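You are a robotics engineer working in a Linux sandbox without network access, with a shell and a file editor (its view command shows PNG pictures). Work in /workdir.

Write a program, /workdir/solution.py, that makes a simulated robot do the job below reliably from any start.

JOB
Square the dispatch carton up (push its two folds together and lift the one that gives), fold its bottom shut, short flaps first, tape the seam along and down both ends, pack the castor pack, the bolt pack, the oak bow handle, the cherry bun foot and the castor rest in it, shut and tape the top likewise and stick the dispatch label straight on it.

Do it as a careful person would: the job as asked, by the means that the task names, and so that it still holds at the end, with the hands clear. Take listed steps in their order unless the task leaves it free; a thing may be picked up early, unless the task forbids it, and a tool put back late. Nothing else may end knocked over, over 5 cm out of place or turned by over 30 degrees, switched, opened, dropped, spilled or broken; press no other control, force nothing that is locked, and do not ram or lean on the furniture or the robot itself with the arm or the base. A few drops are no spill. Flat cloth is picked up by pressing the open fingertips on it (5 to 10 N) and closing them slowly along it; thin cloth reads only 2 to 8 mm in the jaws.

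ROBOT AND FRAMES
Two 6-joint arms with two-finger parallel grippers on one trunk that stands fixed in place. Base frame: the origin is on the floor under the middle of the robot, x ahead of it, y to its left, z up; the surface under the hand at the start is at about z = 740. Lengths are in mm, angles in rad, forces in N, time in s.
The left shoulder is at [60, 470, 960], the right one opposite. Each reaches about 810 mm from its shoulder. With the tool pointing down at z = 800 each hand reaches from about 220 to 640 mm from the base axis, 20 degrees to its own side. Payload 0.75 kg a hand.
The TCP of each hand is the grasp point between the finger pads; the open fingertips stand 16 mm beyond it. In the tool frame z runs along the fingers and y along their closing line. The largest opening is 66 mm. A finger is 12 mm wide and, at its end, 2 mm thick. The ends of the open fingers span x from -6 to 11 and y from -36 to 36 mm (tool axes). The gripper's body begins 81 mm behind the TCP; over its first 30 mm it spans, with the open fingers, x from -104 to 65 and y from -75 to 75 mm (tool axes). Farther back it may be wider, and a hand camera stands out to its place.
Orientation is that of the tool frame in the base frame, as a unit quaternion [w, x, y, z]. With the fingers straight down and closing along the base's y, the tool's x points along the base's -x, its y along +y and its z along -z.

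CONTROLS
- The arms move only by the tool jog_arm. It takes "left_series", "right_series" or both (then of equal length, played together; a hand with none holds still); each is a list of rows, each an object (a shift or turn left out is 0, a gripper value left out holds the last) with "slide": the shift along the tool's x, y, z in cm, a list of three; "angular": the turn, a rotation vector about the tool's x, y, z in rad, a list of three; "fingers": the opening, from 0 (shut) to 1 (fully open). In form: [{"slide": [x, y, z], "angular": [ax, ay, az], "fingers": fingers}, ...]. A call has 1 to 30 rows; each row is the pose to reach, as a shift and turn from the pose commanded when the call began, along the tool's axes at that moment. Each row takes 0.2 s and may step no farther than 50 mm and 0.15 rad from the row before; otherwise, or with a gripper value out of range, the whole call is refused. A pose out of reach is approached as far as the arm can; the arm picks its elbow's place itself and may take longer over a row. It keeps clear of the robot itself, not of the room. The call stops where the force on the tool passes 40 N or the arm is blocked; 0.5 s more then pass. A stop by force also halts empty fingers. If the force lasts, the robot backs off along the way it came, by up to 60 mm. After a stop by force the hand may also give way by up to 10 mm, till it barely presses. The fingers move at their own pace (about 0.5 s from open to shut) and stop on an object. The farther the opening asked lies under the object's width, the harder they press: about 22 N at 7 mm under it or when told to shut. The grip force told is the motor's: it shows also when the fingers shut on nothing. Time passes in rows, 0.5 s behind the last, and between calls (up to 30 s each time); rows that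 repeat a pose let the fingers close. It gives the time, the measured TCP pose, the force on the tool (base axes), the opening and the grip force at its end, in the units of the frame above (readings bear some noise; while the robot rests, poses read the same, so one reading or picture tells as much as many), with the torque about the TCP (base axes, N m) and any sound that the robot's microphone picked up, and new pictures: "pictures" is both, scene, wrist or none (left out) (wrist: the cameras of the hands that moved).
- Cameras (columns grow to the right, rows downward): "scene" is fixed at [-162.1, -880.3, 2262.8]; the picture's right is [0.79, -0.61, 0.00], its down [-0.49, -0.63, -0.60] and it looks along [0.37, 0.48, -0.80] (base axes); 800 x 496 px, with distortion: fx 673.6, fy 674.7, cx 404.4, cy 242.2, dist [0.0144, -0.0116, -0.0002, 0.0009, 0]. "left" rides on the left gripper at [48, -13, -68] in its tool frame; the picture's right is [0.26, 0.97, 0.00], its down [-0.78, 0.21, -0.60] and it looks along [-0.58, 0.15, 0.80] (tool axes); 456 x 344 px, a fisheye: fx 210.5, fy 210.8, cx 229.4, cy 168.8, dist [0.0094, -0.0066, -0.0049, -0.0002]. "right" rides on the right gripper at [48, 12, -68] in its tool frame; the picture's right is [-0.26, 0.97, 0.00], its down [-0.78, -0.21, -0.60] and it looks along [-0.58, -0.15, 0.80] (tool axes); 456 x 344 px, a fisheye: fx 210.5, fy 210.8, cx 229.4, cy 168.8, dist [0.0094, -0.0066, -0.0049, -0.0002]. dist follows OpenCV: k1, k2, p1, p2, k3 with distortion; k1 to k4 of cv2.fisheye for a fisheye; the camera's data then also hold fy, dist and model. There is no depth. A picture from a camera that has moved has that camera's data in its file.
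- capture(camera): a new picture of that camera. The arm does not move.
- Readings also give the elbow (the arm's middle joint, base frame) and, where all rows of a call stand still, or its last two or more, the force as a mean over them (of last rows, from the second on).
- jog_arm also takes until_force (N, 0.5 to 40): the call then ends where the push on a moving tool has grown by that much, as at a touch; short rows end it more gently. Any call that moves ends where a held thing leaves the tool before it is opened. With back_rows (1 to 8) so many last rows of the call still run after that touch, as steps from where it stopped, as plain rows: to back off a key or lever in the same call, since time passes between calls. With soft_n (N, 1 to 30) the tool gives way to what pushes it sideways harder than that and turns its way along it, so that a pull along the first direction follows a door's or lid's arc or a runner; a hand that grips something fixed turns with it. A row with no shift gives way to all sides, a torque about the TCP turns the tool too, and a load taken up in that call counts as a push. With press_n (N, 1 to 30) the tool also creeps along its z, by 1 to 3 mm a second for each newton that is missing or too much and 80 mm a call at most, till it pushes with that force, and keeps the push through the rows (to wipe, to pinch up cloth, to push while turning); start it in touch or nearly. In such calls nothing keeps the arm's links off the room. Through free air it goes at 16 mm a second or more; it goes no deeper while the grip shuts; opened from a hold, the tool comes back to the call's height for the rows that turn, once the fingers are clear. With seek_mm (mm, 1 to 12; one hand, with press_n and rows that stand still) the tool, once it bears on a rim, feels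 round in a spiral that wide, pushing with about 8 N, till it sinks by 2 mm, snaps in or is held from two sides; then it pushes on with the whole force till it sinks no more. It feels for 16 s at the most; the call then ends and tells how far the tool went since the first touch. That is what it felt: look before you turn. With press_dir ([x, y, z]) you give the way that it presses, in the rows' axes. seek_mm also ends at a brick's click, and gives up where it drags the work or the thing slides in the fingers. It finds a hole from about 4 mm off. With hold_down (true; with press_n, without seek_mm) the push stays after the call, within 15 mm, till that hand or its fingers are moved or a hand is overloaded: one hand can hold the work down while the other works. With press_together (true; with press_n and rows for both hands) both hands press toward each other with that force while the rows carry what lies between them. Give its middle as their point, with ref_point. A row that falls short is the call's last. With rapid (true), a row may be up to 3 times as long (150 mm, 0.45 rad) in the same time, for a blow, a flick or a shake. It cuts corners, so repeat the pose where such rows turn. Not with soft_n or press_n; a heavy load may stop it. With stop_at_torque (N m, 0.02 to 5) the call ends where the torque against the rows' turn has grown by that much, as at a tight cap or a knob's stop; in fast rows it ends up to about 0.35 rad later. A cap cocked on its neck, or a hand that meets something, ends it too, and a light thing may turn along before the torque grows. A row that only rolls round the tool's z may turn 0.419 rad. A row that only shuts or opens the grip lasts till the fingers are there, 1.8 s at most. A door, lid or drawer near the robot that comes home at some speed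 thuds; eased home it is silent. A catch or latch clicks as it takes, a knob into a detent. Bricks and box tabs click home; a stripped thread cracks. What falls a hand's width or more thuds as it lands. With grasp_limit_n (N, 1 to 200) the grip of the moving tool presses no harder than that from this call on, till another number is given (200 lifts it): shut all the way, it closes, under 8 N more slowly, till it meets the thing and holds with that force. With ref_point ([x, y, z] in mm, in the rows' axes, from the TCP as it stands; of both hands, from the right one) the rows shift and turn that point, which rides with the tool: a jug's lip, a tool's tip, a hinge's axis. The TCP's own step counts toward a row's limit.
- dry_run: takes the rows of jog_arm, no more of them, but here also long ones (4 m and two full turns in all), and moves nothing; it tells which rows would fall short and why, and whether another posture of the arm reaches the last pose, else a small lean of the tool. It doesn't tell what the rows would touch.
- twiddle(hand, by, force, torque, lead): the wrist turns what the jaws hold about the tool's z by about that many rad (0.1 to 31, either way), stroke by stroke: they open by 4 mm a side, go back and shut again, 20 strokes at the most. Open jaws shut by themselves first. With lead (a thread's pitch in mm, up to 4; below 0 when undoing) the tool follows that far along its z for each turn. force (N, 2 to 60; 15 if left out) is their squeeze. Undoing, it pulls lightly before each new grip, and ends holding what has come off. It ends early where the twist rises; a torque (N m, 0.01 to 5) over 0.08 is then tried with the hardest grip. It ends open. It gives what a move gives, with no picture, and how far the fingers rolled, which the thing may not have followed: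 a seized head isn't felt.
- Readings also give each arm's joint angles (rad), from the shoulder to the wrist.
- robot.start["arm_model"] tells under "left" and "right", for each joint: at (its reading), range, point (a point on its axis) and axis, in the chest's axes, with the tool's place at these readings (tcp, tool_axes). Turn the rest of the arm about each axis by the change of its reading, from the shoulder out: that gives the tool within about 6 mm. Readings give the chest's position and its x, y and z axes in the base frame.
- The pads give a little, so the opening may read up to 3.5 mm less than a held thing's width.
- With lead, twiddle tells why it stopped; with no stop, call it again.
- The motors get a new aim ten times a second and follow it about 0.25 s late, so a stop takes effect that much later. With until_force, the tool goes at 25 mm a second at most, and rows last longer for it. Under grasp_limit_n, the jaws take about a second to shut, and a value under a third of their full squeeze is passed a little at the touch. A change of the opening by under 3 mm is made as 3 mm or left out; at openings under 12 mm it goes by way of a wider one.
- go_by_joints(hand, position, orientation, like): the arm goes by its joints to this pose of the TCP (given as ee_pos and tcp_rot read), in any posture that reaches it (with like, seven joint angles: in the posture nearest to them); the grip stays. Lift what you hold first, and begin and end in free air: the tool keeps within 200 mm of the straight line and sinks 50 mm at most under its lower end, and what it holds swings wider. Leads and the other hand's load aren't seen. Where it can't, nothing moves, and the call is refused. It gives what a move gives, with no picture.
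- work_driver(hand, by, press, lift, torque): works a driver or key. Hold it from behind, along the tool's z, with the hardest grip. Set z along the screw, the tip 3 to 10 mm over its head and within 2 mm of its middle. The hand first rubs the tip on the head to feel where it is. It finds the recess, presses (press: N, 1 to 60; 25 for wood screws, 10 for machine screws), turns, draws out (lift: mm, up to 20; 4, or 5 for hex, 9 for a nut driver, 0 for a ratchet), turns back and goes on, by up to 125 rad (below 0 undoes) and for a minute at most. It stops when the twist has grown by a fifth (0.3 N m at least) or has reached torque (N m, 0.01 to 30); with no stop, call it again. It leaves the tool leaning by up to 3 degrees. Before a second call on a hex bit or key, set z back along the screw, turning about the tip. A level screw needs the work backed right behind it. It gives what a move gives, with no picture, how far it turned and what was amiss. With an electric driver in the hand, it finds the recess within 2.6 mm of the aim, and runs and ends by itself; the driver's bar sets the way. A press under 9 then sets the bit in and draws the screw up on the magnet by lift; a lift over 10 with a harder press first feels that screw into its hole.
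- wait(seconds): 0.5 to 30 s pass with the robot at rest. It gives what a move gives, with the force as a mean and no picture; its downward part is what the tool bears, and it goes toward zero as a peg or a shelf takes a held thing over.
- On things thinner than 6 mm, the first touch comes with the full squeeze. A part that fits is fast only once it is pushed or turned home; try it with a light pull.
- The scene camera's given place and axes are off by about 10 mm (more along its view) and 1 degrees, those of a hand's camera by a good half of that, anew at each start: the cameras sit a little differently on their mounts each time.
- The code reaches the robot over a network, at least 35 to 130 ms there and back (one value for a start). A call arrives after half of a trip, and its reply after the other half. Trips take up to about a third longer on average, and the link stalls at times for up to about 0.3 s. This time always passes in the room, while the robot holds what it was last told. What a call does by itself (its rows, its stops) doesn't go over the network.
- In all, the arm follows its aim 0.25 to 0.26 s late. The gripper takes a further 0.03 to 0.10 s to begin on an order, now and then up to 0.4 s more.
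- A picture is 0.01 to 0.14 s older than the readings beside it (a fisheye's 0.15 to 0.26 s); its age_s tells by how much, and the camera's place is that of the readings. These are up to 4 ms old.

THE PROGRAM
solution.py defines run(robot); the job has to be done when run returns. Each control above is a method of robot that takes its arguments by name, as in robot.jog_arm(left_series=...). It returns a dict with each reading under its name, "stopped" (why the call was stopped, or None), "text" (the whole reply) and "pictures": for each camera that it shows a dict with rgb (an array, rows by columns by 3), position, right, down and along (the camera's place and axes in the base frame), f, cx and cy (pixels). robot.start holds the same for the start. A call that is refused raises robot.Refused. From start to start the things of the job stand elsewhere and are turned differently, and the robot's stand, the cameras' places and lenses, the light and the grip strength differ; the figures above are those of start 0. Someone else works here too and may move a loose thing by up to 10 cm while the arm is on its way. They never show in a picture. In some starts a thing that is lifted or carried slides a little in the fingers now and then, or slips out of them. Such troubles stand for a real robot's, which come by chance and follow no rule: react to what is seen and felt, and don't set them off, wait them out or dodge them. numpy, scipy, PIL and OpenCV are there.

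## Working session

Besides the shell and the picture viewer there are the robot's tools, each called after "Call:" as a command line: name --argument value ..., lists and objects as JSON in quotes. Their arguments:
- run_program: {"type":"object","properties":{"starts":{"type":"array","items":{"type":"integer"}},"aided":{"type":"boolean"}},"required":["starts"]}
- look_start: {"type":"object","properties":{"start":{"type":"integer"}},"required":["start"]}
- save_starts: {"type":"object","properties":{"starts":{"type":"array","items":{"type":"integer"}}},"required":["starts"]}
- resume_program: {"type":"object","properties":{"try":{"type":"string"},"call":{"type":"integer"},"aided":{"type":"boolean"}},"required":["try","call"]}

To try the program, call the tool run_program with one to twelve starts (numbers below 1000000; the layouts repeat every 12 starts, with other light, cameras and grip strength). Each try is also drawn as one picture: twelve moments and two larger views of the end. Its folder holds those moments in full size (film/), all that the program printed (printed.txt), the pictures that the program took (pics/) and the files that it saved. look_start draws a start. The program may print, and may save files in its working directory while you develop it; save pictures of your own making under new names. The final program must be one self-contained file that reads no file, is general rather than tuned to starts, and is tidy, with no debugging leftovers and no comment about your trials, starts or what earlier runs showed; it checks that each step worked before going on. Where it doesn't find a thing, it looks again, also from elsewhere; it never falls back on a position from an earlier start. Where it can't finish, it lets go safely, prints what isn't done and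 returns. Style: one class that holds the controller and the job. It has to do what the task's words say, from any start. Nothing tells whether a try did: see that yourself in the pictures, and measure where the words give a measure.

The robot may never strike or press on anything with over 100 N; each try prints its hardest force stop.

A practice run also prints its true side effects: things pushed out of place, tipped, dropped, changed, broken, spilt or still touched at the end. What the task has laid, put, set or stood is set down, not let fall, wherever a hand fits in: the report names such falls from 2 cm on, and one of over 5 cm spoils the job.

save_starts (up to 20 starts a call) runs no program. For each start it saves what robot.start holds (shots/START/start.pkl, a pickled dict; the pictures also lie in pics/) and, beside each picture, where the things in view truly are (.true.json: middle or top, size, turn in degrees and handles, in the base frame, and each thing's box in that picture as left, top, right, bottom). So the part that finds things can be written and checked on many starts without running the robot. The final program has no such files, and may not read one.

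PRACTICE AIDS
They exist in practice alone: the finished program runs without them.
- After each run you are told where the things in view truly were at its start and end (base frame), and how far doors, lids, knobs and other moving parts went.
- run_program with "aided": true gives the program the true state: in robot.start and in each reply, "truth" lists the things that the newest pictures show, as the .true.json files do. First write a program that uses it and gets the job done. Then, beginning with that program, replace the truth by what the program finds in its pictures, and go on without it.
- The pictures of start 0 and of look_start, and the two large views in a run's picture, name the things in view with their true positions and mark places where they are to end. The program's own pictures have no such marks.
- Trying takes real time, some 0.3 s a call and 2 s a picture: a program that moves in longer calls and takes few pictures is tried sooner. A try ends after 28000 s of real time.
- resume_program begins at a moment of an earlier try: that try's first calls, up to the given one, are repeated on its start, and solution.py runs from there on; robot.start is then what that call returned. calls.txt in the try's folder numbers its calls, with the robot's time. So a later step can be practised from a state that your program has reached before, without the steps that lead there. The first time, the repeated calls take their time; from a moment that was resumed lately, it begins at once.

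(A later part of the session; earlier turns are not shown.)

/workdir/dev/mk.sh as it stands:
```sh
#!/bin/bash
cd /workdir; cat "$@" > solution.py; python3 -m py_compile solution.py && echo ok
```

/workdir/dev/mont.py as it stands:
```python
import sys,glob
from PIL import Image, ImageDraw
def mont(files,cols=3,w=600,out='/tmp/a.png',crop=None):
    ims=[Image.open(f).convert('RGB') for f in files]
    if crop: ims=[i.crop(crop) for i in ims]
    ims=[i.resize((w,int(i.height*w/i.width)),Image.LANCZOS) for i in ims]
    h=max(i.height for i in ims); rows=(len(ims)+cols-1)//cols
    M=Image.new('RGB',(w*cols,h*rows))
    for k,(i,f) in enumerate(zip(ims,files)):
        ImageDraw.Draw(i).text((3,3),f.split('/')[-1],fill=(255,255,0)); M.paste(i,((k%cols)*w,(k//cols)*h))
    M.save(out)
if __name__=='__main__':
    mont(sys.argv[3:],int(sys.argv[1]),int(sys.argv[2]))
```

View /tmp/a.png

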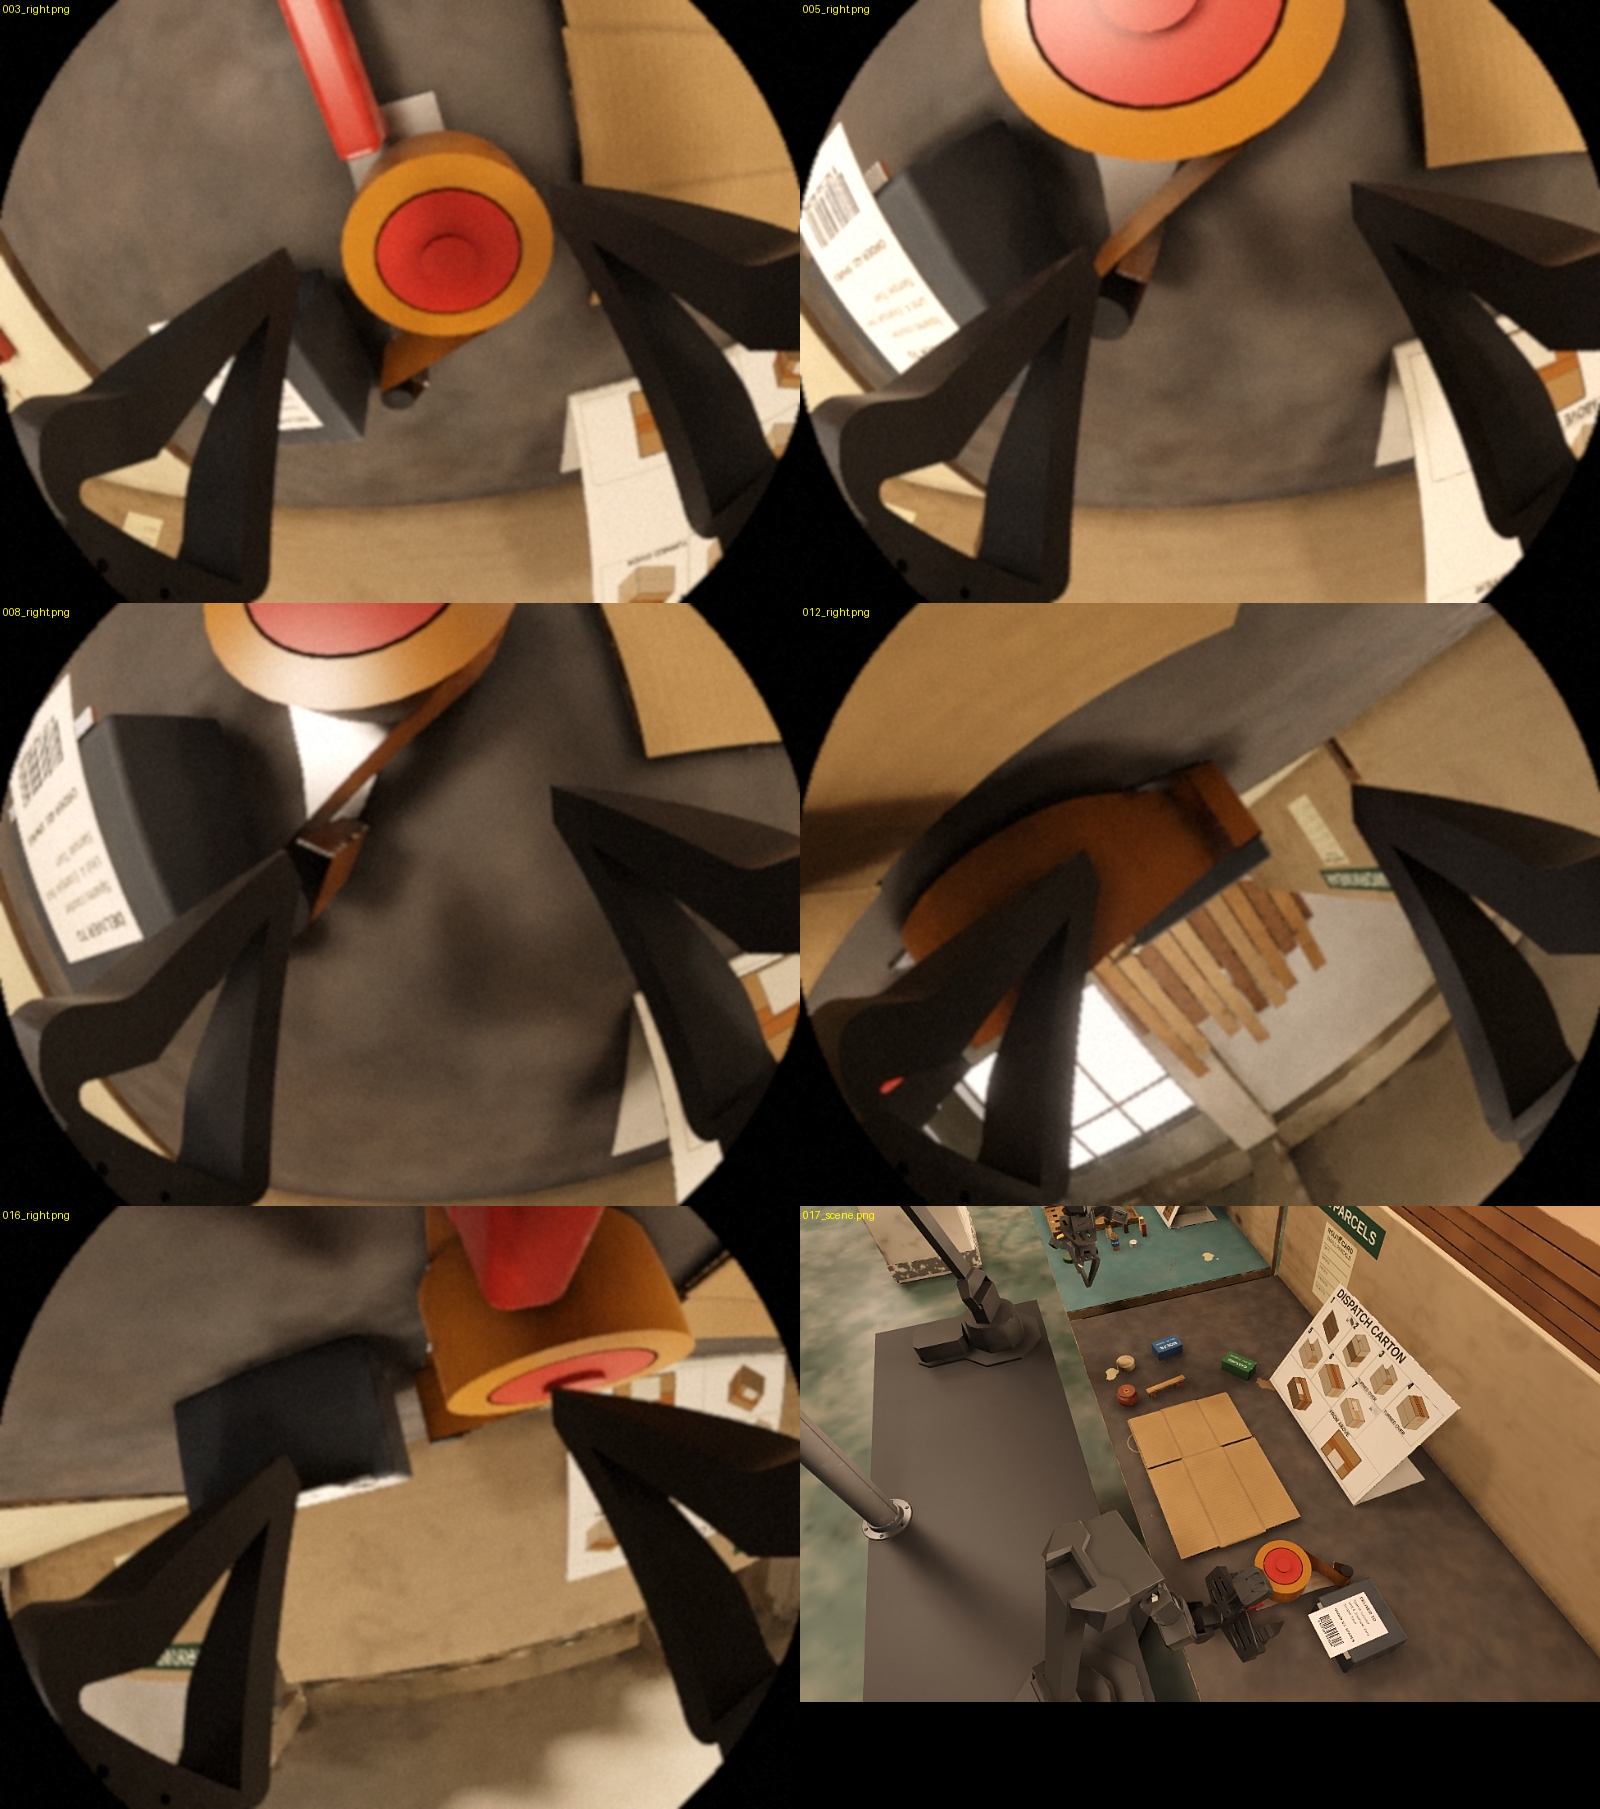

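```bash
cd /workdir; cat > dev/core.py <<'EOF'
import numpy as np, cv2, pickle, json
from scipy.spatial.transform import Rotation as Rot
np.set_printoptions(precision=1, suppress=True, linewidth=200)
def unit(v):
    v=np.asarray(v,float); return v/np.linalg.norm(v)
def rv(v): return Rot.from_rotvec(np.asarray(v,float)).as_matrix()
def vr(R): return Rot.from_matrix(R).as_rotvec()
def q2m(q): return Rot.from_quat([q[1],q[2],q[3],q[0]]).as_matrix()
def m2q(R):
    q=Rot.from_matrix(R).as_quat(); return [float(q[3]),float(q[0]),float(q[1]),float(q[2])]
def frame(z,y):
    z=unit(z); y=np.asarray(y,float); y=unit(y-z*(y@z)); return np.column_stack([np.cross(y,z),y,z])
def Rz(d): return rv([0,0,np.radians(d)])
def Rx(d): return rv([np.radians(d),0,0])
def Ry(d): return rv([0,np.radians(d),0])
DOWN=frame([0,0,-1],[0,1,0])
def V(*a): return np.array(a,float)
def sind(d): return np.sin(np.radians(d))
def cosd(d): return np.cos(np.radians(d))
def aim(head,lean,roll=0):
    """tool leaning by lean from straight down toward heading head; roll 0: fingers level, camera underneath"""
    return Rz(head)@Ry(-lean)@DOWN@Rz(roll)
SH={'left':V(60,470,960),'right':V(60,-470,960)}
LO=V(-3.054,-1.815,0.035,-3.054,-1.833,-3.054); HI=V(3.054,1.222,3.107,3.054,2.199,3.054)
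UP,FORE,HAND,BEND=305.9,300.,200.,0.1965
def ik(h,p,R):
    """both wrist branches, or [] when out of reach"""
    sg=-1 if h=='left' else 1
    w=p-HAND*R[:,2]-SH[h]; d=np.linalg.norm(w)
    if d>UP+FORE-1 or d<60: return []
    yaw=np.arctan2(w[1],w[0]); ang=np.arctan2(np.hypot(w[0],w[1]),w[2])
    a=ang-np.arccos((UP**2+d*d-FORE**2)/(2*UP*d)); b=ang+np.arccos((FORE**2+d*d-UP**2)/(2*FORE*d))
    M=(rv([0,0,yaw])@rv([0,b,0])).T@R
    j6=np.arccos(np.clip(M[2,2],-1,1)); j5=np.arctan2(M[1,2],M[0,2]); j7=np.arctan2(M[2,1],-M[2,0])
    wr=lambda x:(x+np.pi)%(2*np.pi)-np.pi
    return [V(sg*yaw,a-BEND,b-a+BEND,sg*wr(j5+k),s*j6,sg*wr(j7+k)) for s,k in((1,0),(-1,np.pi))]
def margin(q): return float(np.min(np.minimum(q-LO,HI-q)))
def reach(h,p,R): return float(np.linalg.norm(p-HAND*R[:,2]-SH[h]))
def follow(h,q,path):
    out=[]
    for x in path:
        c=ik(h,x[0],x[1])
        if not c: out.append(None); continue
        wr=lambda x:(x+np.pi)%(2*np.pi)-np.pi
        q=min((q+wr(k-q) for k in c),key=lambda k:np.abs(k-q).sum()); out.append(q)
    return out
def tip(p,R,off=16): return V(*p)-off*R[:,2],R

class Bot:
    def __init__(s,robot):
        s.r=robot; s.last=robot.start; s.n=0; s.f=open('log.txt','w'); s.rec=[]
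        s.cmd={h:s.pose(h) for h in('left','right')}
        for h in s.cmd: s.resync(h)
    def P(s,*a): print(*a,file=s.f,flush=True)
    def pose(s,h): return np.array(s.last[h+'_ee_pos'],float),q2m(s.last[h+'_tcp_rot'])
    def q(s,h): return np.delete(V(*s.last[h+'_joint angles']),2)
    def F(s,h): return V(*s.last[h+'_force'])
    def resync(s,h):
        p,R=s.pose(h); s.cmd[h]=(p+V(0,0,6),R)
    def took(s,r):
        s.last={**s.last,**r}; s.n+=1; s.rec.append({k:v for k,v in r.items() if k!='pictures'})
        return r
    def save(s): pickle.dump(s.rec,open('rec.pkl','wb'))
    def T(s): return {t['name'].replace('dispatch ',''):t for t in s.last.get('truth') or []}
    def tr(s):
        T=s.T(); o=''
        if 'carton' in T: c=T['carton']; o+=f"C{c['centre']} yaw{c['yaw']} tilt{c['tilt']} "
        for k,t in sorted(T.items()):
            if 'now' in t: o+=''.join(w[0]+(w[1] if w in('back','bottom') else '') for w in k.split()[1:])+f"={t['now']:.0f} "
        if 'red tape gun' in T: c=T['red tape gun']; o+=f"G{c['centre']} yaw{c['yaw']} tilt{c['tilt']} "
        return o.replace('.0','')
    def show(s,tag='',hs=('left','right')):
        o=f'[{s.n}] {tag} t={s.last["t"]:.1f} '+s.tr()
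        for h in hs:
            p,R=s.pose(h); c,C=s.cmd[h]
            o+=f'\n    {h[0]} p={p} e={p-c} re={np.degrees(vr(R@C.T))} F={s.F(h)} g={s.last[h+"_grip_width"]}'
        s.P(o)
    def go(s,h,p,R,branch=None):
        p=V(*p); c=[q for q in ik(h,p,R) if margin(q)>0]
        kw={}
        if c:
            q=max(c,key=lambda q:-abs(q[3])) if branch is None else max(c,key=lambda q:q[4]*branch)
            kw['like']=[float(x) for x in np.insert(q,2,0)]
        r=s.took(s.r.go_by_joints(hand=h,position=[float(x) for x in p],orientation=m2q(R),**kw)); s.cmd[h]=(p,R)
        if r['stopped']: s.P('STOP go',r['stopped']); s.resync(h)
        return r
    def rows(s,h,path):
        p0,R0=s.cmd[h]; out=[]
        for p,R,g in path:
            row={'slide':[float(x) for x in R0.T@(p-p0)/10],'angular':[float(x) for x in vr(R0.T@R)]}
            if g is not None: row['fingers']=float(g)
            out.append(row)
        return out
    def play(s,paths,**kw):
        n=max(len(p) for p in paths.values())
        for h,p in paths.items():
            qs=follow(h,s.q(h),p)
            bad=[i for i,q in enumerate(qs) if q is None or margin(q)<0]
            if bad: s.P('!! IK',s.n+1,h,bad,len(p),qs[bad[0]],reach(h,*p[bad[0]][:2]))
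        for i in range(0,n,30):
            a={}
            for h,p in paths.items():
                p=list(p)+[p[-1]]*(n-len(p)); a[h]=p[i:i+30]
            r=s.took(s.r.jog_arm(**{h+'_series':s.rows(h,p) for h,p in a.items()},**kw))
            for h,p in a.items(): s.cmd[h]=(p[-1][0],p[-1][1])
            extra=[l for l in r['text'].split('\n') if not l.startswith(('left_','right_','t:','chest')) and 'joints allow' not in l]
            if extra: s.P('  >>',s.n,extra)
            if r['stopped']:
                for h in a: s.resync(h)
                break
        return r
    def line(s,a,b,g=None,step=30,turn=0.12,n=None):
        w=vr(b[1]@a[1].T)
        n=n or max(1,int(np.ceil(max(np.linalg.norm(b[0]-a[0])/step,np.linalg.norm(w)/turn))))
        return [(a[0]+(b[0]-a[0])*k/n,rv(w*k/n)@a[1],g) for k in range(1,n+1)]
    def move(s,h,p=None,R=None,g=None,step=30,**kw):
        c=s.cmd[h]
        return s.play({h:s.line(c,(c[0] if p is None else V(*p),c[1] if R is None else R),g,step)},**kw)
    def via(s,ways,step=30,turn=0.12,**kw):
        """ways: hand -> list of (p,R[,g]); the hands keep in step"""
        out={h:[] for h in ways}; cur={h:s.cmd[h] for h in ways}
        for k in range(max(len(w) for w in ways.values())):
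            w={h:ways[h][min(k,len(ways[h])-1)] for h in ways}
            n=max(len(s.line(cur[h],w[h],None,step,turn)) for h in ways)
            for h in ways:
                out[h]+=s.line(cur[h],w[h],w[h][2] if len(w[h])>2 else None,n=n); cur[h]=w[h]
        return s.play(out,**kw)
    def grip(s,h,g,n=3,**kw): return s.play({h:[(*s.cmd[h],g)]*n},**kw)
    def cap(s,c):
        r=s.took(s.r.capture(camera=c)); return r['pictures'][c]
EOF
cat > dev/e1.py <<'EOF'
def run(robot):
    b=Bot(robot); b.show('start')
    RL=aim(-90,40); RR=aim(90,40)
    b.go('left',*tip((440,185,860),RL)); b.go('right',*tip((440,-270,860),RR)); b.show()
    b.via({'left':[(*tip((440,178,775),RL),0)],'right':[(*tip((440,-268,775),RR),0)]}); b.cap('scene'); b.show()
    r=b.r.dry_run(right_series=[{'slide':[0,0,1]},{'slide':[0,0,60]}]); b.P(r)
    for z in (760,752,745,740,735):
        b.via({'left':[tip((440,178,z),RL)],'right':[tip((440,-268,z),RR)]},step=8); b.show(f'z{z}')
    b.via({'left':[tip((440,178,745),RL)],'right':[tip((440,-268,748),RR)]},step=8)
    for d in (10,20,25,30):
        b.via({'left':[tip((440,178-d,745),RL)],'right':[tip((440,-268+d,748),RR)]},step=5); b.show(f'd{d}')
    b.cap('left'); b.cap('right')
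    for a in (10,20,30,45,60,75,90):
        b.via({'right':[tip((440,-80-160*cosd(a),745+160*sind(a)),RR)]},step=10); b.show(f'a{a}')
    b.cap('scene')
    b.via({'right':[tip((440,-200,930),RR)]},step=10); b.cap('scene'); b.show('off')
    b.P(b.T()); b.save()
EOF
dev/mk.sh dev/core.py dev/e1.py
cat > /tmp/t.py <<'EOF'
exec(open('/workdir/dev/core.py').read())
np.set_printoptions(precision=3)
d=pickle.load(open('/workdir/shots/0/start.pkl','rb'))
for h in SH: print(ik(h,V(*d[h+'_ee_pos']),q2m(d[h+'_tcp_rot'])),d[h+'_joint angles'])
print(aim(90,40), ik('right',*tip((440,-270,860),aim(90,40))),ik('right',*tip((440,-80,905),aim(90,40))), ik('left',*tip((440,150,745),aim(-90,40))))
EOF
python3 /tmp/t.py
```

```text
ok
[array([ 0.685,  0.054,  1.735, -0.002,  1.373,  0.682]), array([ 0.685,  0.054,  1.735,  3.14 , -1.373, -2.46 ])] [0.686, 0.054, 0.0, 1.735, 0.0, 1.374, 0.681]
[array([0.997, 0.725, 0.714, 0.001, 1.729, 0.989]), array([ 0.997,  0.725,  0.714, -3.14 , -1.729, -2.152])] [0.997, 0.724, 0.0, 0.719, 0.002, 1.726, 0.988]
[[-0.    -1.     0.   ]
 [-0.766  0.     0.643]
 [-0.643  0.    -0.766]] [array([ 0.16 ,  0.347,  1.938,  0.892,  0.954, -1.986]), array([ 0.16 ,  0.347,  1.938, -2.25 , -0.954,  1.156])] [array([ 0.584,  0.458,  1.569,  0.79 ,  0.856, -1.444]), array([ 0.584,  0.458,  1.569, -2.352, -0.856,  1.698])] [array([ 0.445,  0.705,  1.789,  1.176,  0.68 , -2.093]), array([ 0.445,  0.705,  1.789, -1.965, -0.68 ,  1.048])]
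```

```bash
cd /workdir; sed -i 's/RL=aim(-90,40); RR=aim(90,40)/RL=aim(-90,30); RR=aim(90,18)/; s/745+160\*sind(a)),RR)/745+160*sind(a)),aim(90,18+a*0.35))/; s/tip((440,-200,930),RR)/tip((440,-200,930),aim(90,45))/' dev/e1.py; dev/mk.sh dev/core.py dev/e1.py
```

```text
ok
```

Call:
run_program --starts '[10]' --aided true

```text
start 10: the program ran to its end; ended at 30 s after 27 calls; force stops 0; side effects: none; picture: runs/004_start10/film.png
truly, at the start (base frame, mm): dispatch carton middle [440.0, 40.0, 742.0], turned -90.0 degrees; castor pack middle [640.0, 226.0, 757.0], turned 125.0 degrees; dispatch carton inside top [395.0, 40.0, 828.0], turned -90.0 degrees; bolt pack middle [482.0, 369.0, 755.0], turned -172.0 degrees; oak bow handle middle [429.0, 223.0, 755.0], turned -171.0 degrees; cherry bun foot middle [325.0, 225.0, 759.0], turned -90.0 degrees; castor rest middle [356.0, 353.0, 749.0], turned -173.0 degrees; dispatch label middle [525.0, -490.0, 815.0], turned -90.0 degrees; dispatch carton back bottom flap middle [346.0, -130.0, 752.0], turned to 0.0 degrees (shut 90.0, open 0.0); dispatch carton right bottom flap middle [350.0, -165.0, 745.0], turned to -0.0 degrees (shut 90.0, open 0.0); dispatch carton front bottom flap middle [346.0, 40.0, 742.0], turned to 0.0 degrees (shut 90.0, open 0.0); dispatch carton left bottom flap middle [350.0, 75.0, 749.0], turned to 0.0 degrees (shut 90.0, open 0.0); dispatch carton back wall middle [440.0, -130.0, 752.0], turned to 178.0 degrees (shut 90.0, open 0.0); dispatch carton right wall middle [440.0, -165.0, 745.0], turned to 2.0 degrees (shut 90.0, open 0.0); dispatch carton left wall middle [440.0, 75.0, 749.0], turned to 2.0 degrees (shut 90.0, open 0.0); dispatch carton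 back top flap middle [534.0, -130.0, 752.0], turned to 0.0 degrees (shut 90.0, open 0.0)
truly, at the end (base frame, mm): dispatch carton middle [481.0, 97.0, 742.0], turned -91.0 degrees; castor pack middle [640.0, 226.0, 757.0], turned 125.0 degrees; dispatch carton inside top [436.0, 98.0, 829.0], turned -91.0 degrees; bolt pack middle [482.0, 369.0, 755.0], turned -172.0 degrees; oak bow handle middle [434.0, 251.0, 755.0], turned -161.0 degrees; cherry bun foot middle [322.0, 235.0, 759.0], turned -71.0 degrees; castor rest middle [356.0, 353.0, 749.0], turned -173.0 degrees; dispatch label middle [525.0, -490.0, 815.0], turned -90.0 degrees; dispatch carton left wall middle [481.0, 133.0, 749.0], turned to 2.0 degrees (shut 90.0, open 0.0); dispatch carton left top flap middle [571.0, 132.0, 748.0], turned to 0.3 degrees (shut 90.0, open 0.0); dispatch carton left bottom flap middle [391.0, 134.0, 748.0], turned to 0.3 degrees (shut 90.0, open 0.0); dispatch carton front top flap middle [574.0, 96.0, 742.0], turned to 0.0 degrees (shut 90.0, open 0.0); dispatch carton front bottom flap middle [387.0, 98.0, 742.0], turned to -0.0 degrees (shut 90.0, open 0.0); dispatch carton right wall middle [478.0, -108.0, 745.0], turned to 2.0 degrees (shut 90.0, open 0.0); dispatch carton right bottom flap middle [388.0, -107.0, 745.0], turned to -0.1 degrees (shut 90.0, open 0.0); red tape gun middle [448.0, -360.0, 769.0], turned -1.0 degrees
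truly, parts that move: dispatch carton back bottom flap turns from 90 (shut) to 0 (open) degrees: 0 at the start, 0 to 0 on the way, 0 at the end; dispatch carton right bottom flap turns from 90 (shut) to 0 (open) degrees: -0 at the start, -0.1 to -0 on the way, -0.1 at the end; dispatch carton front bottom flap turns from 90 (shut) to 0 (open) degrees: 0 at the start, 0 to 0 on the way, -0 at the end; dispatch carton left bottom flap turns from 90 (shut) to 0 (open) degrees: 0 at the start, 0 to 0.3 on the way, 0.3 at the end; dispatch carton back wall turns from 90 (shut) to 0 (open) degrees: 178 at the start, 178 to 178 on the way, 178 at the end; dispatch carton right wall turns from 90 (shut) to 0 (open) degrees: 2 at the start, 2 to 2 on the way, 2 at the end; dispatch carton left wall turns from 90 (shut) to 0 (open) degrees: 2 at the start, 2 to 2 on the way, 2 at the end; dispatch carton back top flap turns from 90 (shut) to 0 (open) degrees: 0 at the start, 0 to 0 on the way, 0 at the end
```

```bash
cd /workdir; cat > dev/L <<'EOF'
#!/bin/bash
ls -d /workdir/runs/* | tail -${1:-1} | head -1
EOF
chmod +x dev/L; cut -c1-900 $(dev/L)/log.txt
```

```text
[0] start t=0.0 C[440, 40, 742] yaw-90 tilt0 babof=0 batf=0 baw=178 fbof=0 lbof=0 lw=2 rbof=-0 rw=2 
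    l p=[ 422.7  317.3 1049.2] e=[ 0.  0. -6.] re=[0. 0. 0.] F=[-0.6 -0.6  0.2] g=66.0
    r p=[ 279.3  -72.  1055.2] e=[ 0.  0. -6.] re=[0. 0. 0.] F=[ 0.5  0.5 -0.2] g=66.0
[2]  t=4.8 C[440, 40, 742] yaw-90 tilt0 babof=0 baw=178 ltf=0 lw=2 rbof=-0 rtf=-0 rw=2 G[449, -349, 769] yaw0 tilt0 
    l p=[440.  196.2 869.6] e=[ 0.   3.2 -4.3] re=[0.3 0.5 0.5] F=[0.8 0.1 1.4] g=66.0
    r p=[ 436.7 -274.8  863. ] e=[ -3.3   0.1 -12.2] re=[-0.8  1.7  0. ] F=[ 3.7  1.3 -1.6] g=66.0
[4]  t=6.3 C[440, 40, 742] yaw-90 tilt0 babof=0 batf=0 baw=178 ftf=0 lbof=0 ltf=0 lw=2 G[449, -349, 769] yaw0 tilt0 
    l p=[441.3 190.  784.9] e=[ 1.3  4.  -4. ] re=[0.3 0.5 0.1] F=[-0.7  0.8  0.4] g=0.0
    r p=[ 440.7 -273.9  787.7] e=[ 0.7 -1.  -2.5] re=[-0.2  0.5 -0.3] F=[ 0.1 -0.7  1.4] g=0.0
{'stopped': None, 'text': 'right hand would fall short: row 2 (row 2: joint 2 at its end (1 is at the shoulder); short by 348.0 mm and 0.0 rad; no clear posture reaches the last pose from here)', 'right hand would fall short': 'row 2 (row 2: joint 2 at its end (1 is at the shoulder); short by 348.0 mm and 0.0 rad; no clear posture reaches the last pose from here)', 'truth': [{'name': 'dispatch carton', 'centre': [440.0, 40.0, 742.0], 'size': [240.0, 101.0, 4.0], 'yaw': -90.0, 'tilt': 0, 'foot_top_z': [740.0, 743.0]}, {'name': 'castor pack', 'centre': [640.0, 226.0, 757.0], 'size': [85.0, 45.0, 34.0], 'yaw': 125.0, 'tilt': 0, 'foot_top_z': [740.0, 774.0]}, {'name': 'dispatch carton inside', 'top': [395.0, 40.0, 828.0], 'size': [228.0, 158.0], 'yaw': -90.0}, {'name': 'bolt pack', 'centre': [482.0, 369.0, 755.0], 'size': [75.0, 48.0, 30.0], 'yaw': -172.0, 'tilt': 0, 'foot_top_z': [740.0, 77
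[5] z760 t=7.5 C[440, 40, 742] yaw-90 tilt0 babof=0 batf=0 baw=178 ftf=0 lbof=0 ltf=0 lw=2 G[449, -350, 769] yaw0 tilt0 
    l p=[439.  189.  768.3] e=[-1.   3.  -5.6] re=[0.6 0.8 0.3] F=[-0.5  1.1  0.8] g=0.0
    r p=[ 440.3 -272.3  774.6] e=[ 0.3  0.6 -0.6] re=[ 0.2  0.3 -0.1] F=[0.4 1.1 3.4] g=0.0
[6] z752 t=8.4 C[440, 40, 742] yaw-90 tilt0 babof=0 batf=0 baw=178 ftf=0 lbof=0 ltf=0 lw=2 G[449, -351, 769] yaw0 tilt0 
    l p=[438.9 188.5 761.2] e=[-1.1  2.5 -4.7] re=[0.5 0.7 0.2] F=[0.5 0.8 0.8] g=0.0
    r p=[ 440.1 -269.6  768.9] e=[0.1 3.3 1.7] re=[ 0.2 -0.   0.1] F=[0.3 1.6 5. ] g=0.0
[7] z745 t=9.2 C[440, 40, 742] yaw-90 tilt0 babof=0 batf=0 baw=178 ftf=0 lbof=0 ltf=0 lw=2 G[448, -354, 772] yaw-2 tilt9 
    l p=[438.8 187.9 755.6] e=[-1.2  1.9 -3.3] re=[0.3 0.6 0.3] F=[-1.1 -0.1  3.3] g=0.0
    r p=[ 440.5 -269.5  761.5] e=[0.5 3.4 1.3] re=[ 0.2 -0.2  0.2] F=[0.8 2.2 6. ] g=0.0
[8] z740 t=10.0 C[440, 40, 742] yaw-90 tilt0 babof=0 batf=0 baw=178 ftf=0 lbof=0 ltf=0 lw=2 G[448, -354, 772] yaw-2 tilt9 
    l p=[439.  186.1 754.1] e=[-1.   0.1  0.2] re=[0.  0.4 0.4] F=[-0.5 -1.3  6.3] g=0.0
    r p=[ 441.1 -268.5  760.8] e=[1.1 4.4 5.6] re=[ 0.5 -0.5  0.3] F=[-4.3  2.  15.8] g=0.0
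[9] z735 t=10.8 C[440, 40, 742] yaw-90 tilt0 babof=0 batf=0 baw=178 ftf=0 lbof=0 ltf=0 lw=2 G[448, -354, 772] yaw-2 tilt9 
    l p=[439.2 184.4 752.3] e=[-0.8 -1.6  3.4] re=[-0.3  0.3  0.3] F=[-4.1  2.7 14.2] g=0.0
    r p=[ 441.7 -267.6  760.4] e=[ 1.7  5.3 10.2] re=[ 0.6 -0.8  0.4] F=[-7.4 -2.2 23.2] g=0.0
[11] d10 t=12.8 C[440, 40, 742] yaw-90 tilt0 babof=0 batf=0 baw=178 ftf=0 lbof=0 ltf=0 lw=2 G[448, -356, 772] yaw-1 tilt8 
    l p=[438.4 185.3 752.8] e=[-1.6  9.3 -6.1] re=[0.7 0.9 0.8] F=[-0.7  2.8  3.2] g=0.0
    r p=[ 440.  -268.5  760.5] e=[ 0.  -5.6 -2.7] re=[-0.   0.2 -0.5] F=[-1.1 -0.9  5.2] g=0.0
[12] d20 t=13.8 C[440, 40, 742] yaw-90 tilt0 babof=0 batf=0 baw=178 ftf=0 lbof=0 ltf=0 lw=2 G[448, -357, 771] yaw-1 tilt7 
    l p=[439.7 179.3 752.4] e=[-0.3 13.3 -6.5] re=[0.8 0.9 0.8] F=[-4.8  8.2 10. ] g=0.0
    r p=[ 440.5 -268.1  760.7] e=[  0.5 -15.2  -2.5] re=[-0.4  0.7 -1.3] F=[-4.1 -7.1 10.3] g=0.0
[13] d25 t=14.6 C[440, 40, 742] yaw-90 tilt0 babof=0 batf=0 baw=178 ftf=0 lbof=0 ltf=0 lw=2 G[448, -360, 769] yaw-1 tilt0 
    l p=[438.7 173.8 752.2] e=[-1.3 12.8 -6.7] re=[0.8 0.9 0.7] F=[-2.4  4.1  4.5] g=0.0
    r p=[ 441.  -265.8  760.4] e=[  1.  -17.9  -2.8] re=[-0.5  0.8 -1.5] F=[-4.9 -9.  10.5] g=0.0
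[14] d30 t=15.5 C[440, 40, 742] yaw-90 tilt0 babof=0 batf=0 baw=178 ftf=0 lbof=0 ltf=0 lw=2 G[448, -360, 769] yaw-1 tilt0 
    l p=[438.5 167.2 752.4] e=[-1.5 11.2 -6.5] re=[0.9 0.9 0.5] F=[-1.5  4.7  3.8] g=0.0
    r p=[ 442.3 -262.7  760.4] e=[  2.3 -19.8  -2.8] re=[-0.6  1.1 -1.8] F=[ -7.7 -11.1  13.2] g=0.0
[17] a10 t=16.9 C[440, 43, 745] yaw-91 tilt1 baw=178 lbof=0 ltf=0 lw=2 rbof=-0 rtf=-0 rw=2 G[448, -360, 769] yaw-1 tilt0 
    l p=[439.8 167.6 752.4] e=[-0.2 11.6 -6.5] re=[0.9 0.8 0.7] F=[-2.1  6.8  4. ] g=0.0
    r p=[ 438.1 -255.   770.2] e=[ -1.9 -11.6 -17.5] re=[-1.5  2.  -0.5] F=[ 1.6 -4.2 -1.4] g=0.0
[18] a20 t=18.2 C[440, 45, 752] yaw-91 tilt5 baw=178 lbof=0 ltf=0 lw=2 rbof=-0 rtf=-0 rw=2 G[448, -360, 769] yaw-1 tilt0 
    l p=[441.3 169.4 752.2] e=[ 1.3 13.4 -6.7] re=[0.9 0.7 0.9] F=[-1.8  6.9  4.1] g=0.0
    r p=[ 439.2 -252.1  796.4] e=[ -0.8 -15.  -17.8] re=[-1.8  2.  -1. ] F=[ 2.1 -6.6 -1.2] g=0.0
[19] a30 t=19.4 C[441, 48, 759] yaw-90 tilt9 baw=178 lbof=0 ltf=0 lw=2 rbof=-0 rtf=-0 rw=2 G[448, -360, 769] yaw-1 tilt0 
    l p=[443.4 171.7 752.3] e=[ 3.4 15.7 -6.6] re=[0.8 0.6 1.1] F=[-2.6  9.1  7.1] g=0.0
    r p=[ 441.6 -247.4  820.7] e=[  1.6 -21.2 -18.4] re=[-2.2  1.4 -1.1] F=[ 1.9 -9.4 -0.5] g=0.0
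[20] a45 t=21.1 C[446, 56, 768] yaw-91 tilt13 baw=178 lbof=0 ltf=0 lw=2 rbof=-0 rtf=-0 rw=2 G[448, -360, 769] yaw-1 tilt0 
    l p=[447.9 178.3 752.4] e=[ 7.9 22.3 -6.5] re=[1.1 0.6 1.9] F=[-2.9 13.4  9.9] g=0.0
    r p=[ 445.7 -235.6  850.5] e=[  5.7 -33.6 -20.9] re=[-3.1  1.9 -2.2] F=[ -2.5 -16.1   1.5] g=0.0
[21] a60 t=22.8 C[454, 66, 776] yaw-89 tilt17 baw=178 ftf=0 lbof=0 ltf=0 lw=2 rbof=-0 rtf=-0 rw=2 
    l p=[453.8 186.6 752.2] e=[13.8 30.6 -6.7] re=[1.3 0.4 2.7] F=[-4.8 17.7 11.5] g=0.0
    r p=[ 460.7 -221.3  876.9] e=[ 20.7 -51.2 -19.1] re=[-3.3  1.  -4.4] F=[ -2.8 -24.4   6. ] g=0.0
  >> 22 ['stops so far: 1', 'stopped in row 5 (right hand): the arm was blocked (hand on something outside); the commanded pose is now the measured one']
[22] a75 t=24.3 C[463, 75, 781] yaw-88 tilt19 baw=178 ftf=0 lbof=0 ltf=0 lw=2 rbof=-0 rtf=-0 rw=2 
    l p=[459.3 193.8 752.9] e=[19.3 37.8 -6. ] re=[1.4 0.2 3.7] F=[0.5 0.6 2.6] g=0.0
    r p=[ 475.1 -210.2  892.6] e=[ 0.  0. -6.] re=[0. 0. 0.] F=[ 2.2 -0.5 -0.5] g=0.0
  >> 23 ['stops so far: 2', 'stopped in row 13 (right hand): the arm was blocked (hand on something outside); the commanded pose is now the measured one']
[23] a90 t=27.5 C[480, 109, 785] yaw-88 tilt21 baw=178 ftf=0 lbof=0 ltf=0 lw=2 rbof=-0 rtf=-0 rw=2 
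    l p=[478.3 224.8 752.9] e=[38.3 68.8 -6. ] re=[ 1.7 -0.1  7.4] F=[-0.5  1.9  5.8] g=0.0
    r p=[ 489.8 -173.4  908. ] e=[ 0.  0. -6.] re=[0. 0. 0.] F=[ 2.7  0.2 -1.1] g=0.0
  >> 25 ['stops so far: 2']
[26] off t=29.6 C[481, 97, 742] yaw-91 tilt0 fbof=-0 ftf=0 lbof=0 ltf=0 lw=2 rbof=-0 rw=2 G[448, -360, 769] yaw-1 tilt0 
    l p=[479.  224.8 752.9] e=[39.  68.8 -6. ] re=[ 1.7 -0.3  7.5] F=[ 0.3 -0.2  0.2] g=0.0
    r p=[ 438.5 -208.5  933.3] e=[-1.5  2.8 -8. ] re=[ 0.3  0.4 -0.1] F=[ 3.1  1.9 -1.5] g=0.0
{'carton': {'name': 'dispatch carton', 'centre': [481.0, 97.0, 742.0], 'size': [240.0, 101.0, 4.0], 'yaw': -91.0, 'tilt': 0, 'foot_top_z': [740.0, 744.0]}, 'castor pack': {'name': 'castor pack', 'centre': [640.0, 226.0, 757.0], 'size': [85.0, 45.0, 34.0], 'yaw': 125.0, 'tilt': 0, 'foot_top_z': [740.0, 774.0]}, 'carton inside': {'name': 'dispatch carton inside', 'top': [436.0, 98.0, 829.0], 'size': [228.0, 158.0], 'yaw': -91.0}, 'bolt pack': {'name': 'bolt pack', 'centre': [482.0, 369.0, 755.0], 'size': [75.0, 48.0, 30.0], 'yaw': -172.0, 'tilt': 0, 'foot_top_z': [740.0, 770.0]}, 'oak bow handle': {'name': 'oak bow handle', 'centre': [434.0, 251.0, 755.0], 'size': [110.0, 16.0, 30.0], 'yaw': -161.0, 'tilt': 0, 'foot_top_z': [740.0, 770.0]}, 'cherry bun foot': {'name': 'cherry bun foot', 'centre': [322.0, 235.0, 759.0], 'size': [54.0, 54.0, 38.0], 'yaw': -71.0, 'tilt': 0, 'foot_top_z': [740
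```

```bash
cd /workdir; d=$(dev/L); ls $d/film $d/pics | tr '\n' ' '; python3 dev/mont.py 2 800 $(ls $d/pics/*.png | grep -v 000_ | head -4)
```

```text
/workdir/runs/004_start10/film: 00_0s.png 01_6s.png 02_6s.png 03_6s.png 04_12s.png 05_17s.png 06_17s.png 07_23s.png 08_28s.png 09_30s.png 10_30s.png 11_30s.png  /workdir/runs/004_start10/pics: 000_left.json 000_left.png 000_right.json 000_right.png 000_scene.json 000_scene.png 005_scene.json 005_scene.png 018_left.json 018_left.png 019_right.json 019_right.png 029_scene.json 029_scene.png 031_scene.json 031_scene.png 
```

View /tmp/a.png

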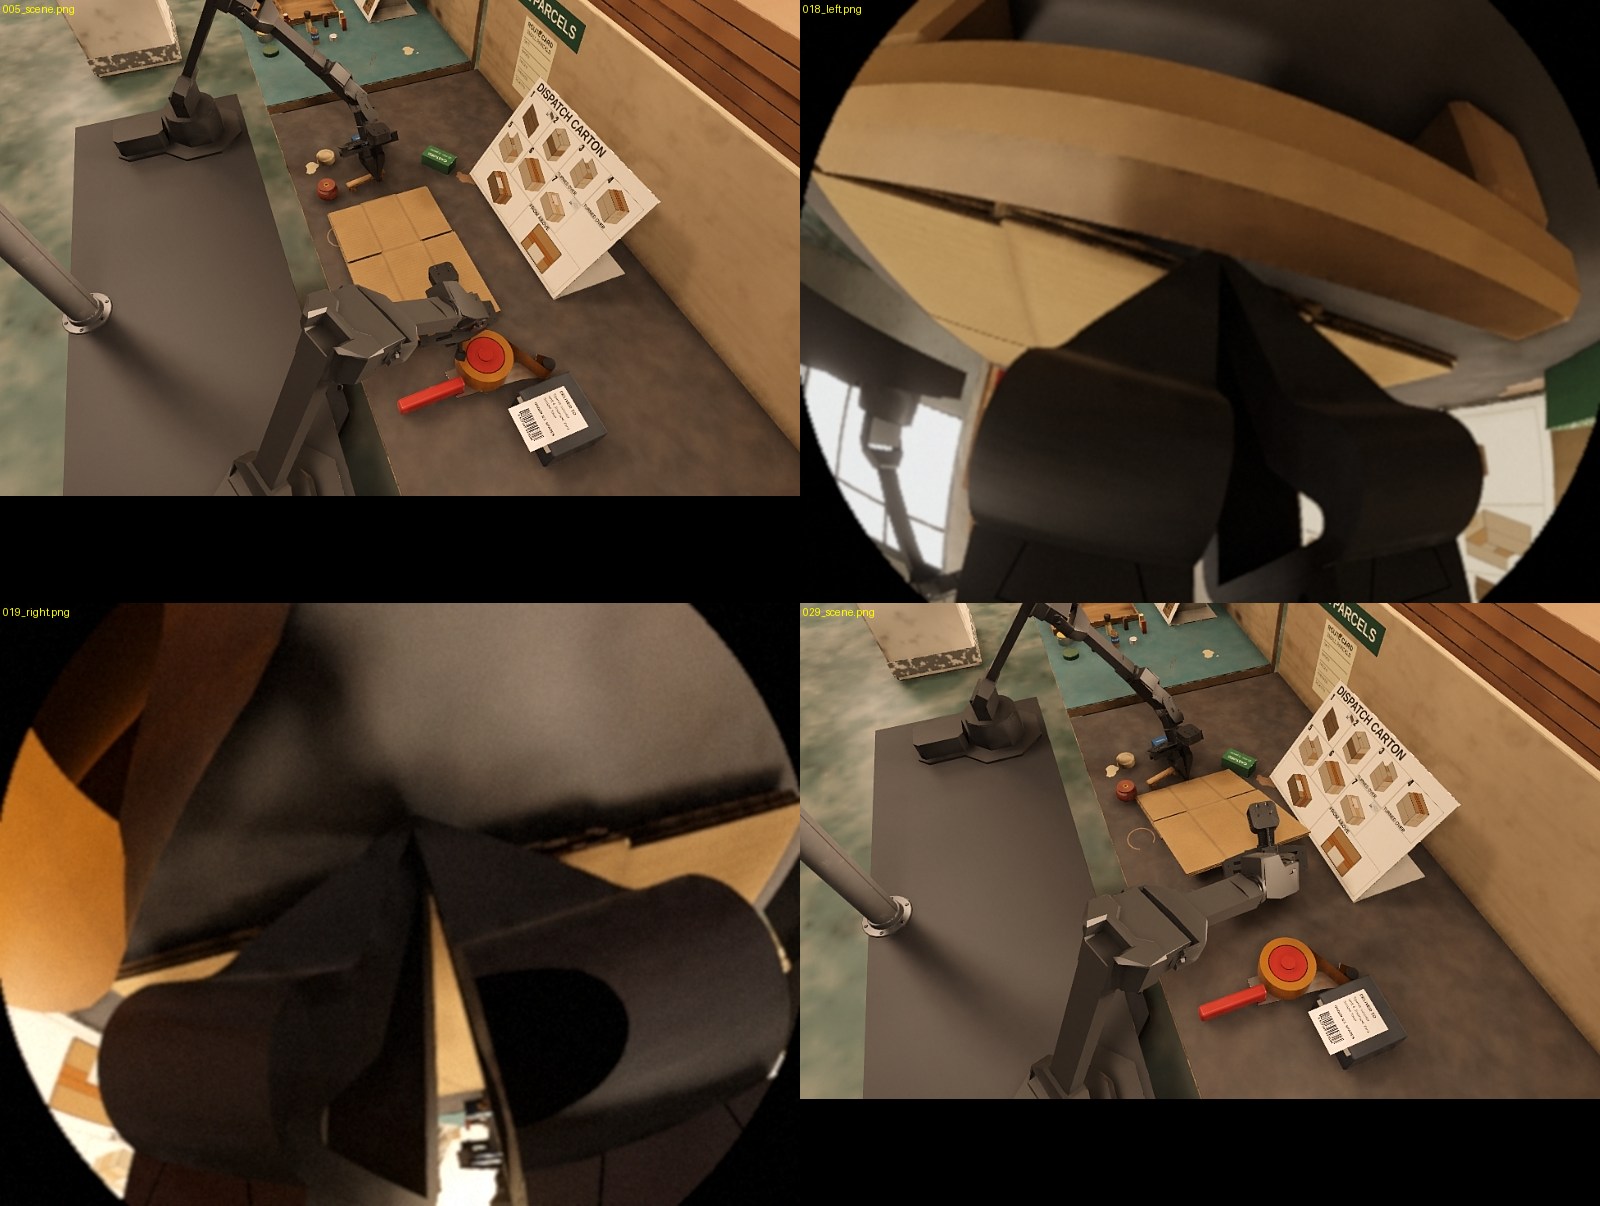

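View /workdir/runs/004_start10/film.png

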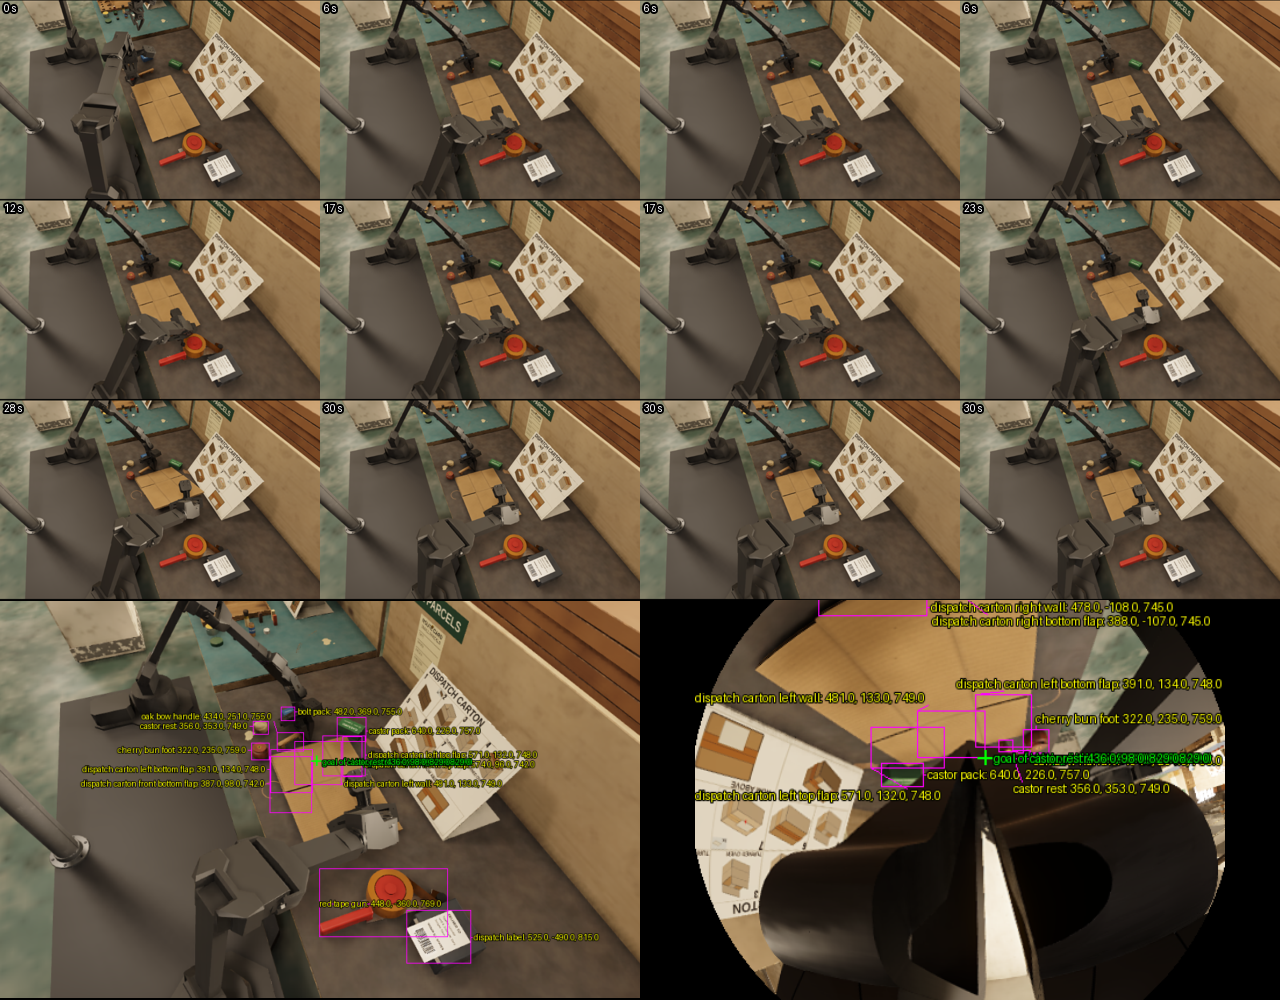

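```bash
cd /workdir; python3 -c "
import pickle
for r in pickle.load(open('runs/004_start10/rec.pkl','rb'))[10:24]:
    print([t['now'] for t in r['truth'] if 'wall' in t['name']],end=' ')
r=pickle.load(open('runs/004_start10/rec.pkl','rb'))[1]
print([t for t in r['truth'] if 'gun' in t['name'] or 'feeder' in t['name']])
"
sed -i "s/f\"={t\['now'\]:.0f} \"/f\"={t['now']:.1f} \"/" dev/core.py
cat > dev/e1.py <<'EOF'
def run(robot):
    b=Bot(robot)
    RL=Rx(-28)@DOWN; RR=Rx(0)@DOWN
    b.go('left',*tip((440,185,860),RL)); b.go('right',*tip((440,-270,860),RR))
    b.via({'left':[(*tip((440,178,775),RL),0)],'right':[(*tip((440,-268,775),RR),0)]}); b.cap('scene')
    b.via({'left':[tip((440,175,748),RL)],'right':[tip((440,-262,749),RR)]},step=8); b.show()
    for d in (20,35,50,60):
        b.via({'left':[tip((440-d*.2,175-d,748),RL)],'right':[tip((440-d*.2,-262+d,749),RR)]},step=5); b.show(f'd{d}')
    b.cap('left'); b.cap('right')
    for a in (5,10,20):
        b.via({'right':[tip((428,-80-122*cosd(a),749+170*sind(a)),RR)]},step=5); b.show(f'a{a}')
    b.cap('scene')
    b.save()
EOF
dev/mk.sh dev/core.py dev/e1.py
```

```text
[2.0, 178.0] [2.0, 178.0] [2.0, 178.0] [2.0, 178.0] [2.0, 178.0] [2.0, 2.0, 178.0] [2.0, 2.0, 178.0] [2.0, 2.0, 178.0] [2.0, 2.0, 178.0] [2.0, 2.0, 178.0] [2.0, 2.0, 178.0] [2.0, 2.0, 178.0] [2.0, 2.0, 178.0] [2.0, 2.0, 178.0] [{'name': 'red tape gun', 'centre': [449.0, -349.0, 769.0], 'size': [307.0, 125.0, 58.0], 'yaw': 0.0, 'tilt': 0, 'foot_top_z': [740.0, 798.0], 'handles': [[355.0, -367.0, 769.0]]}]
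ok
```

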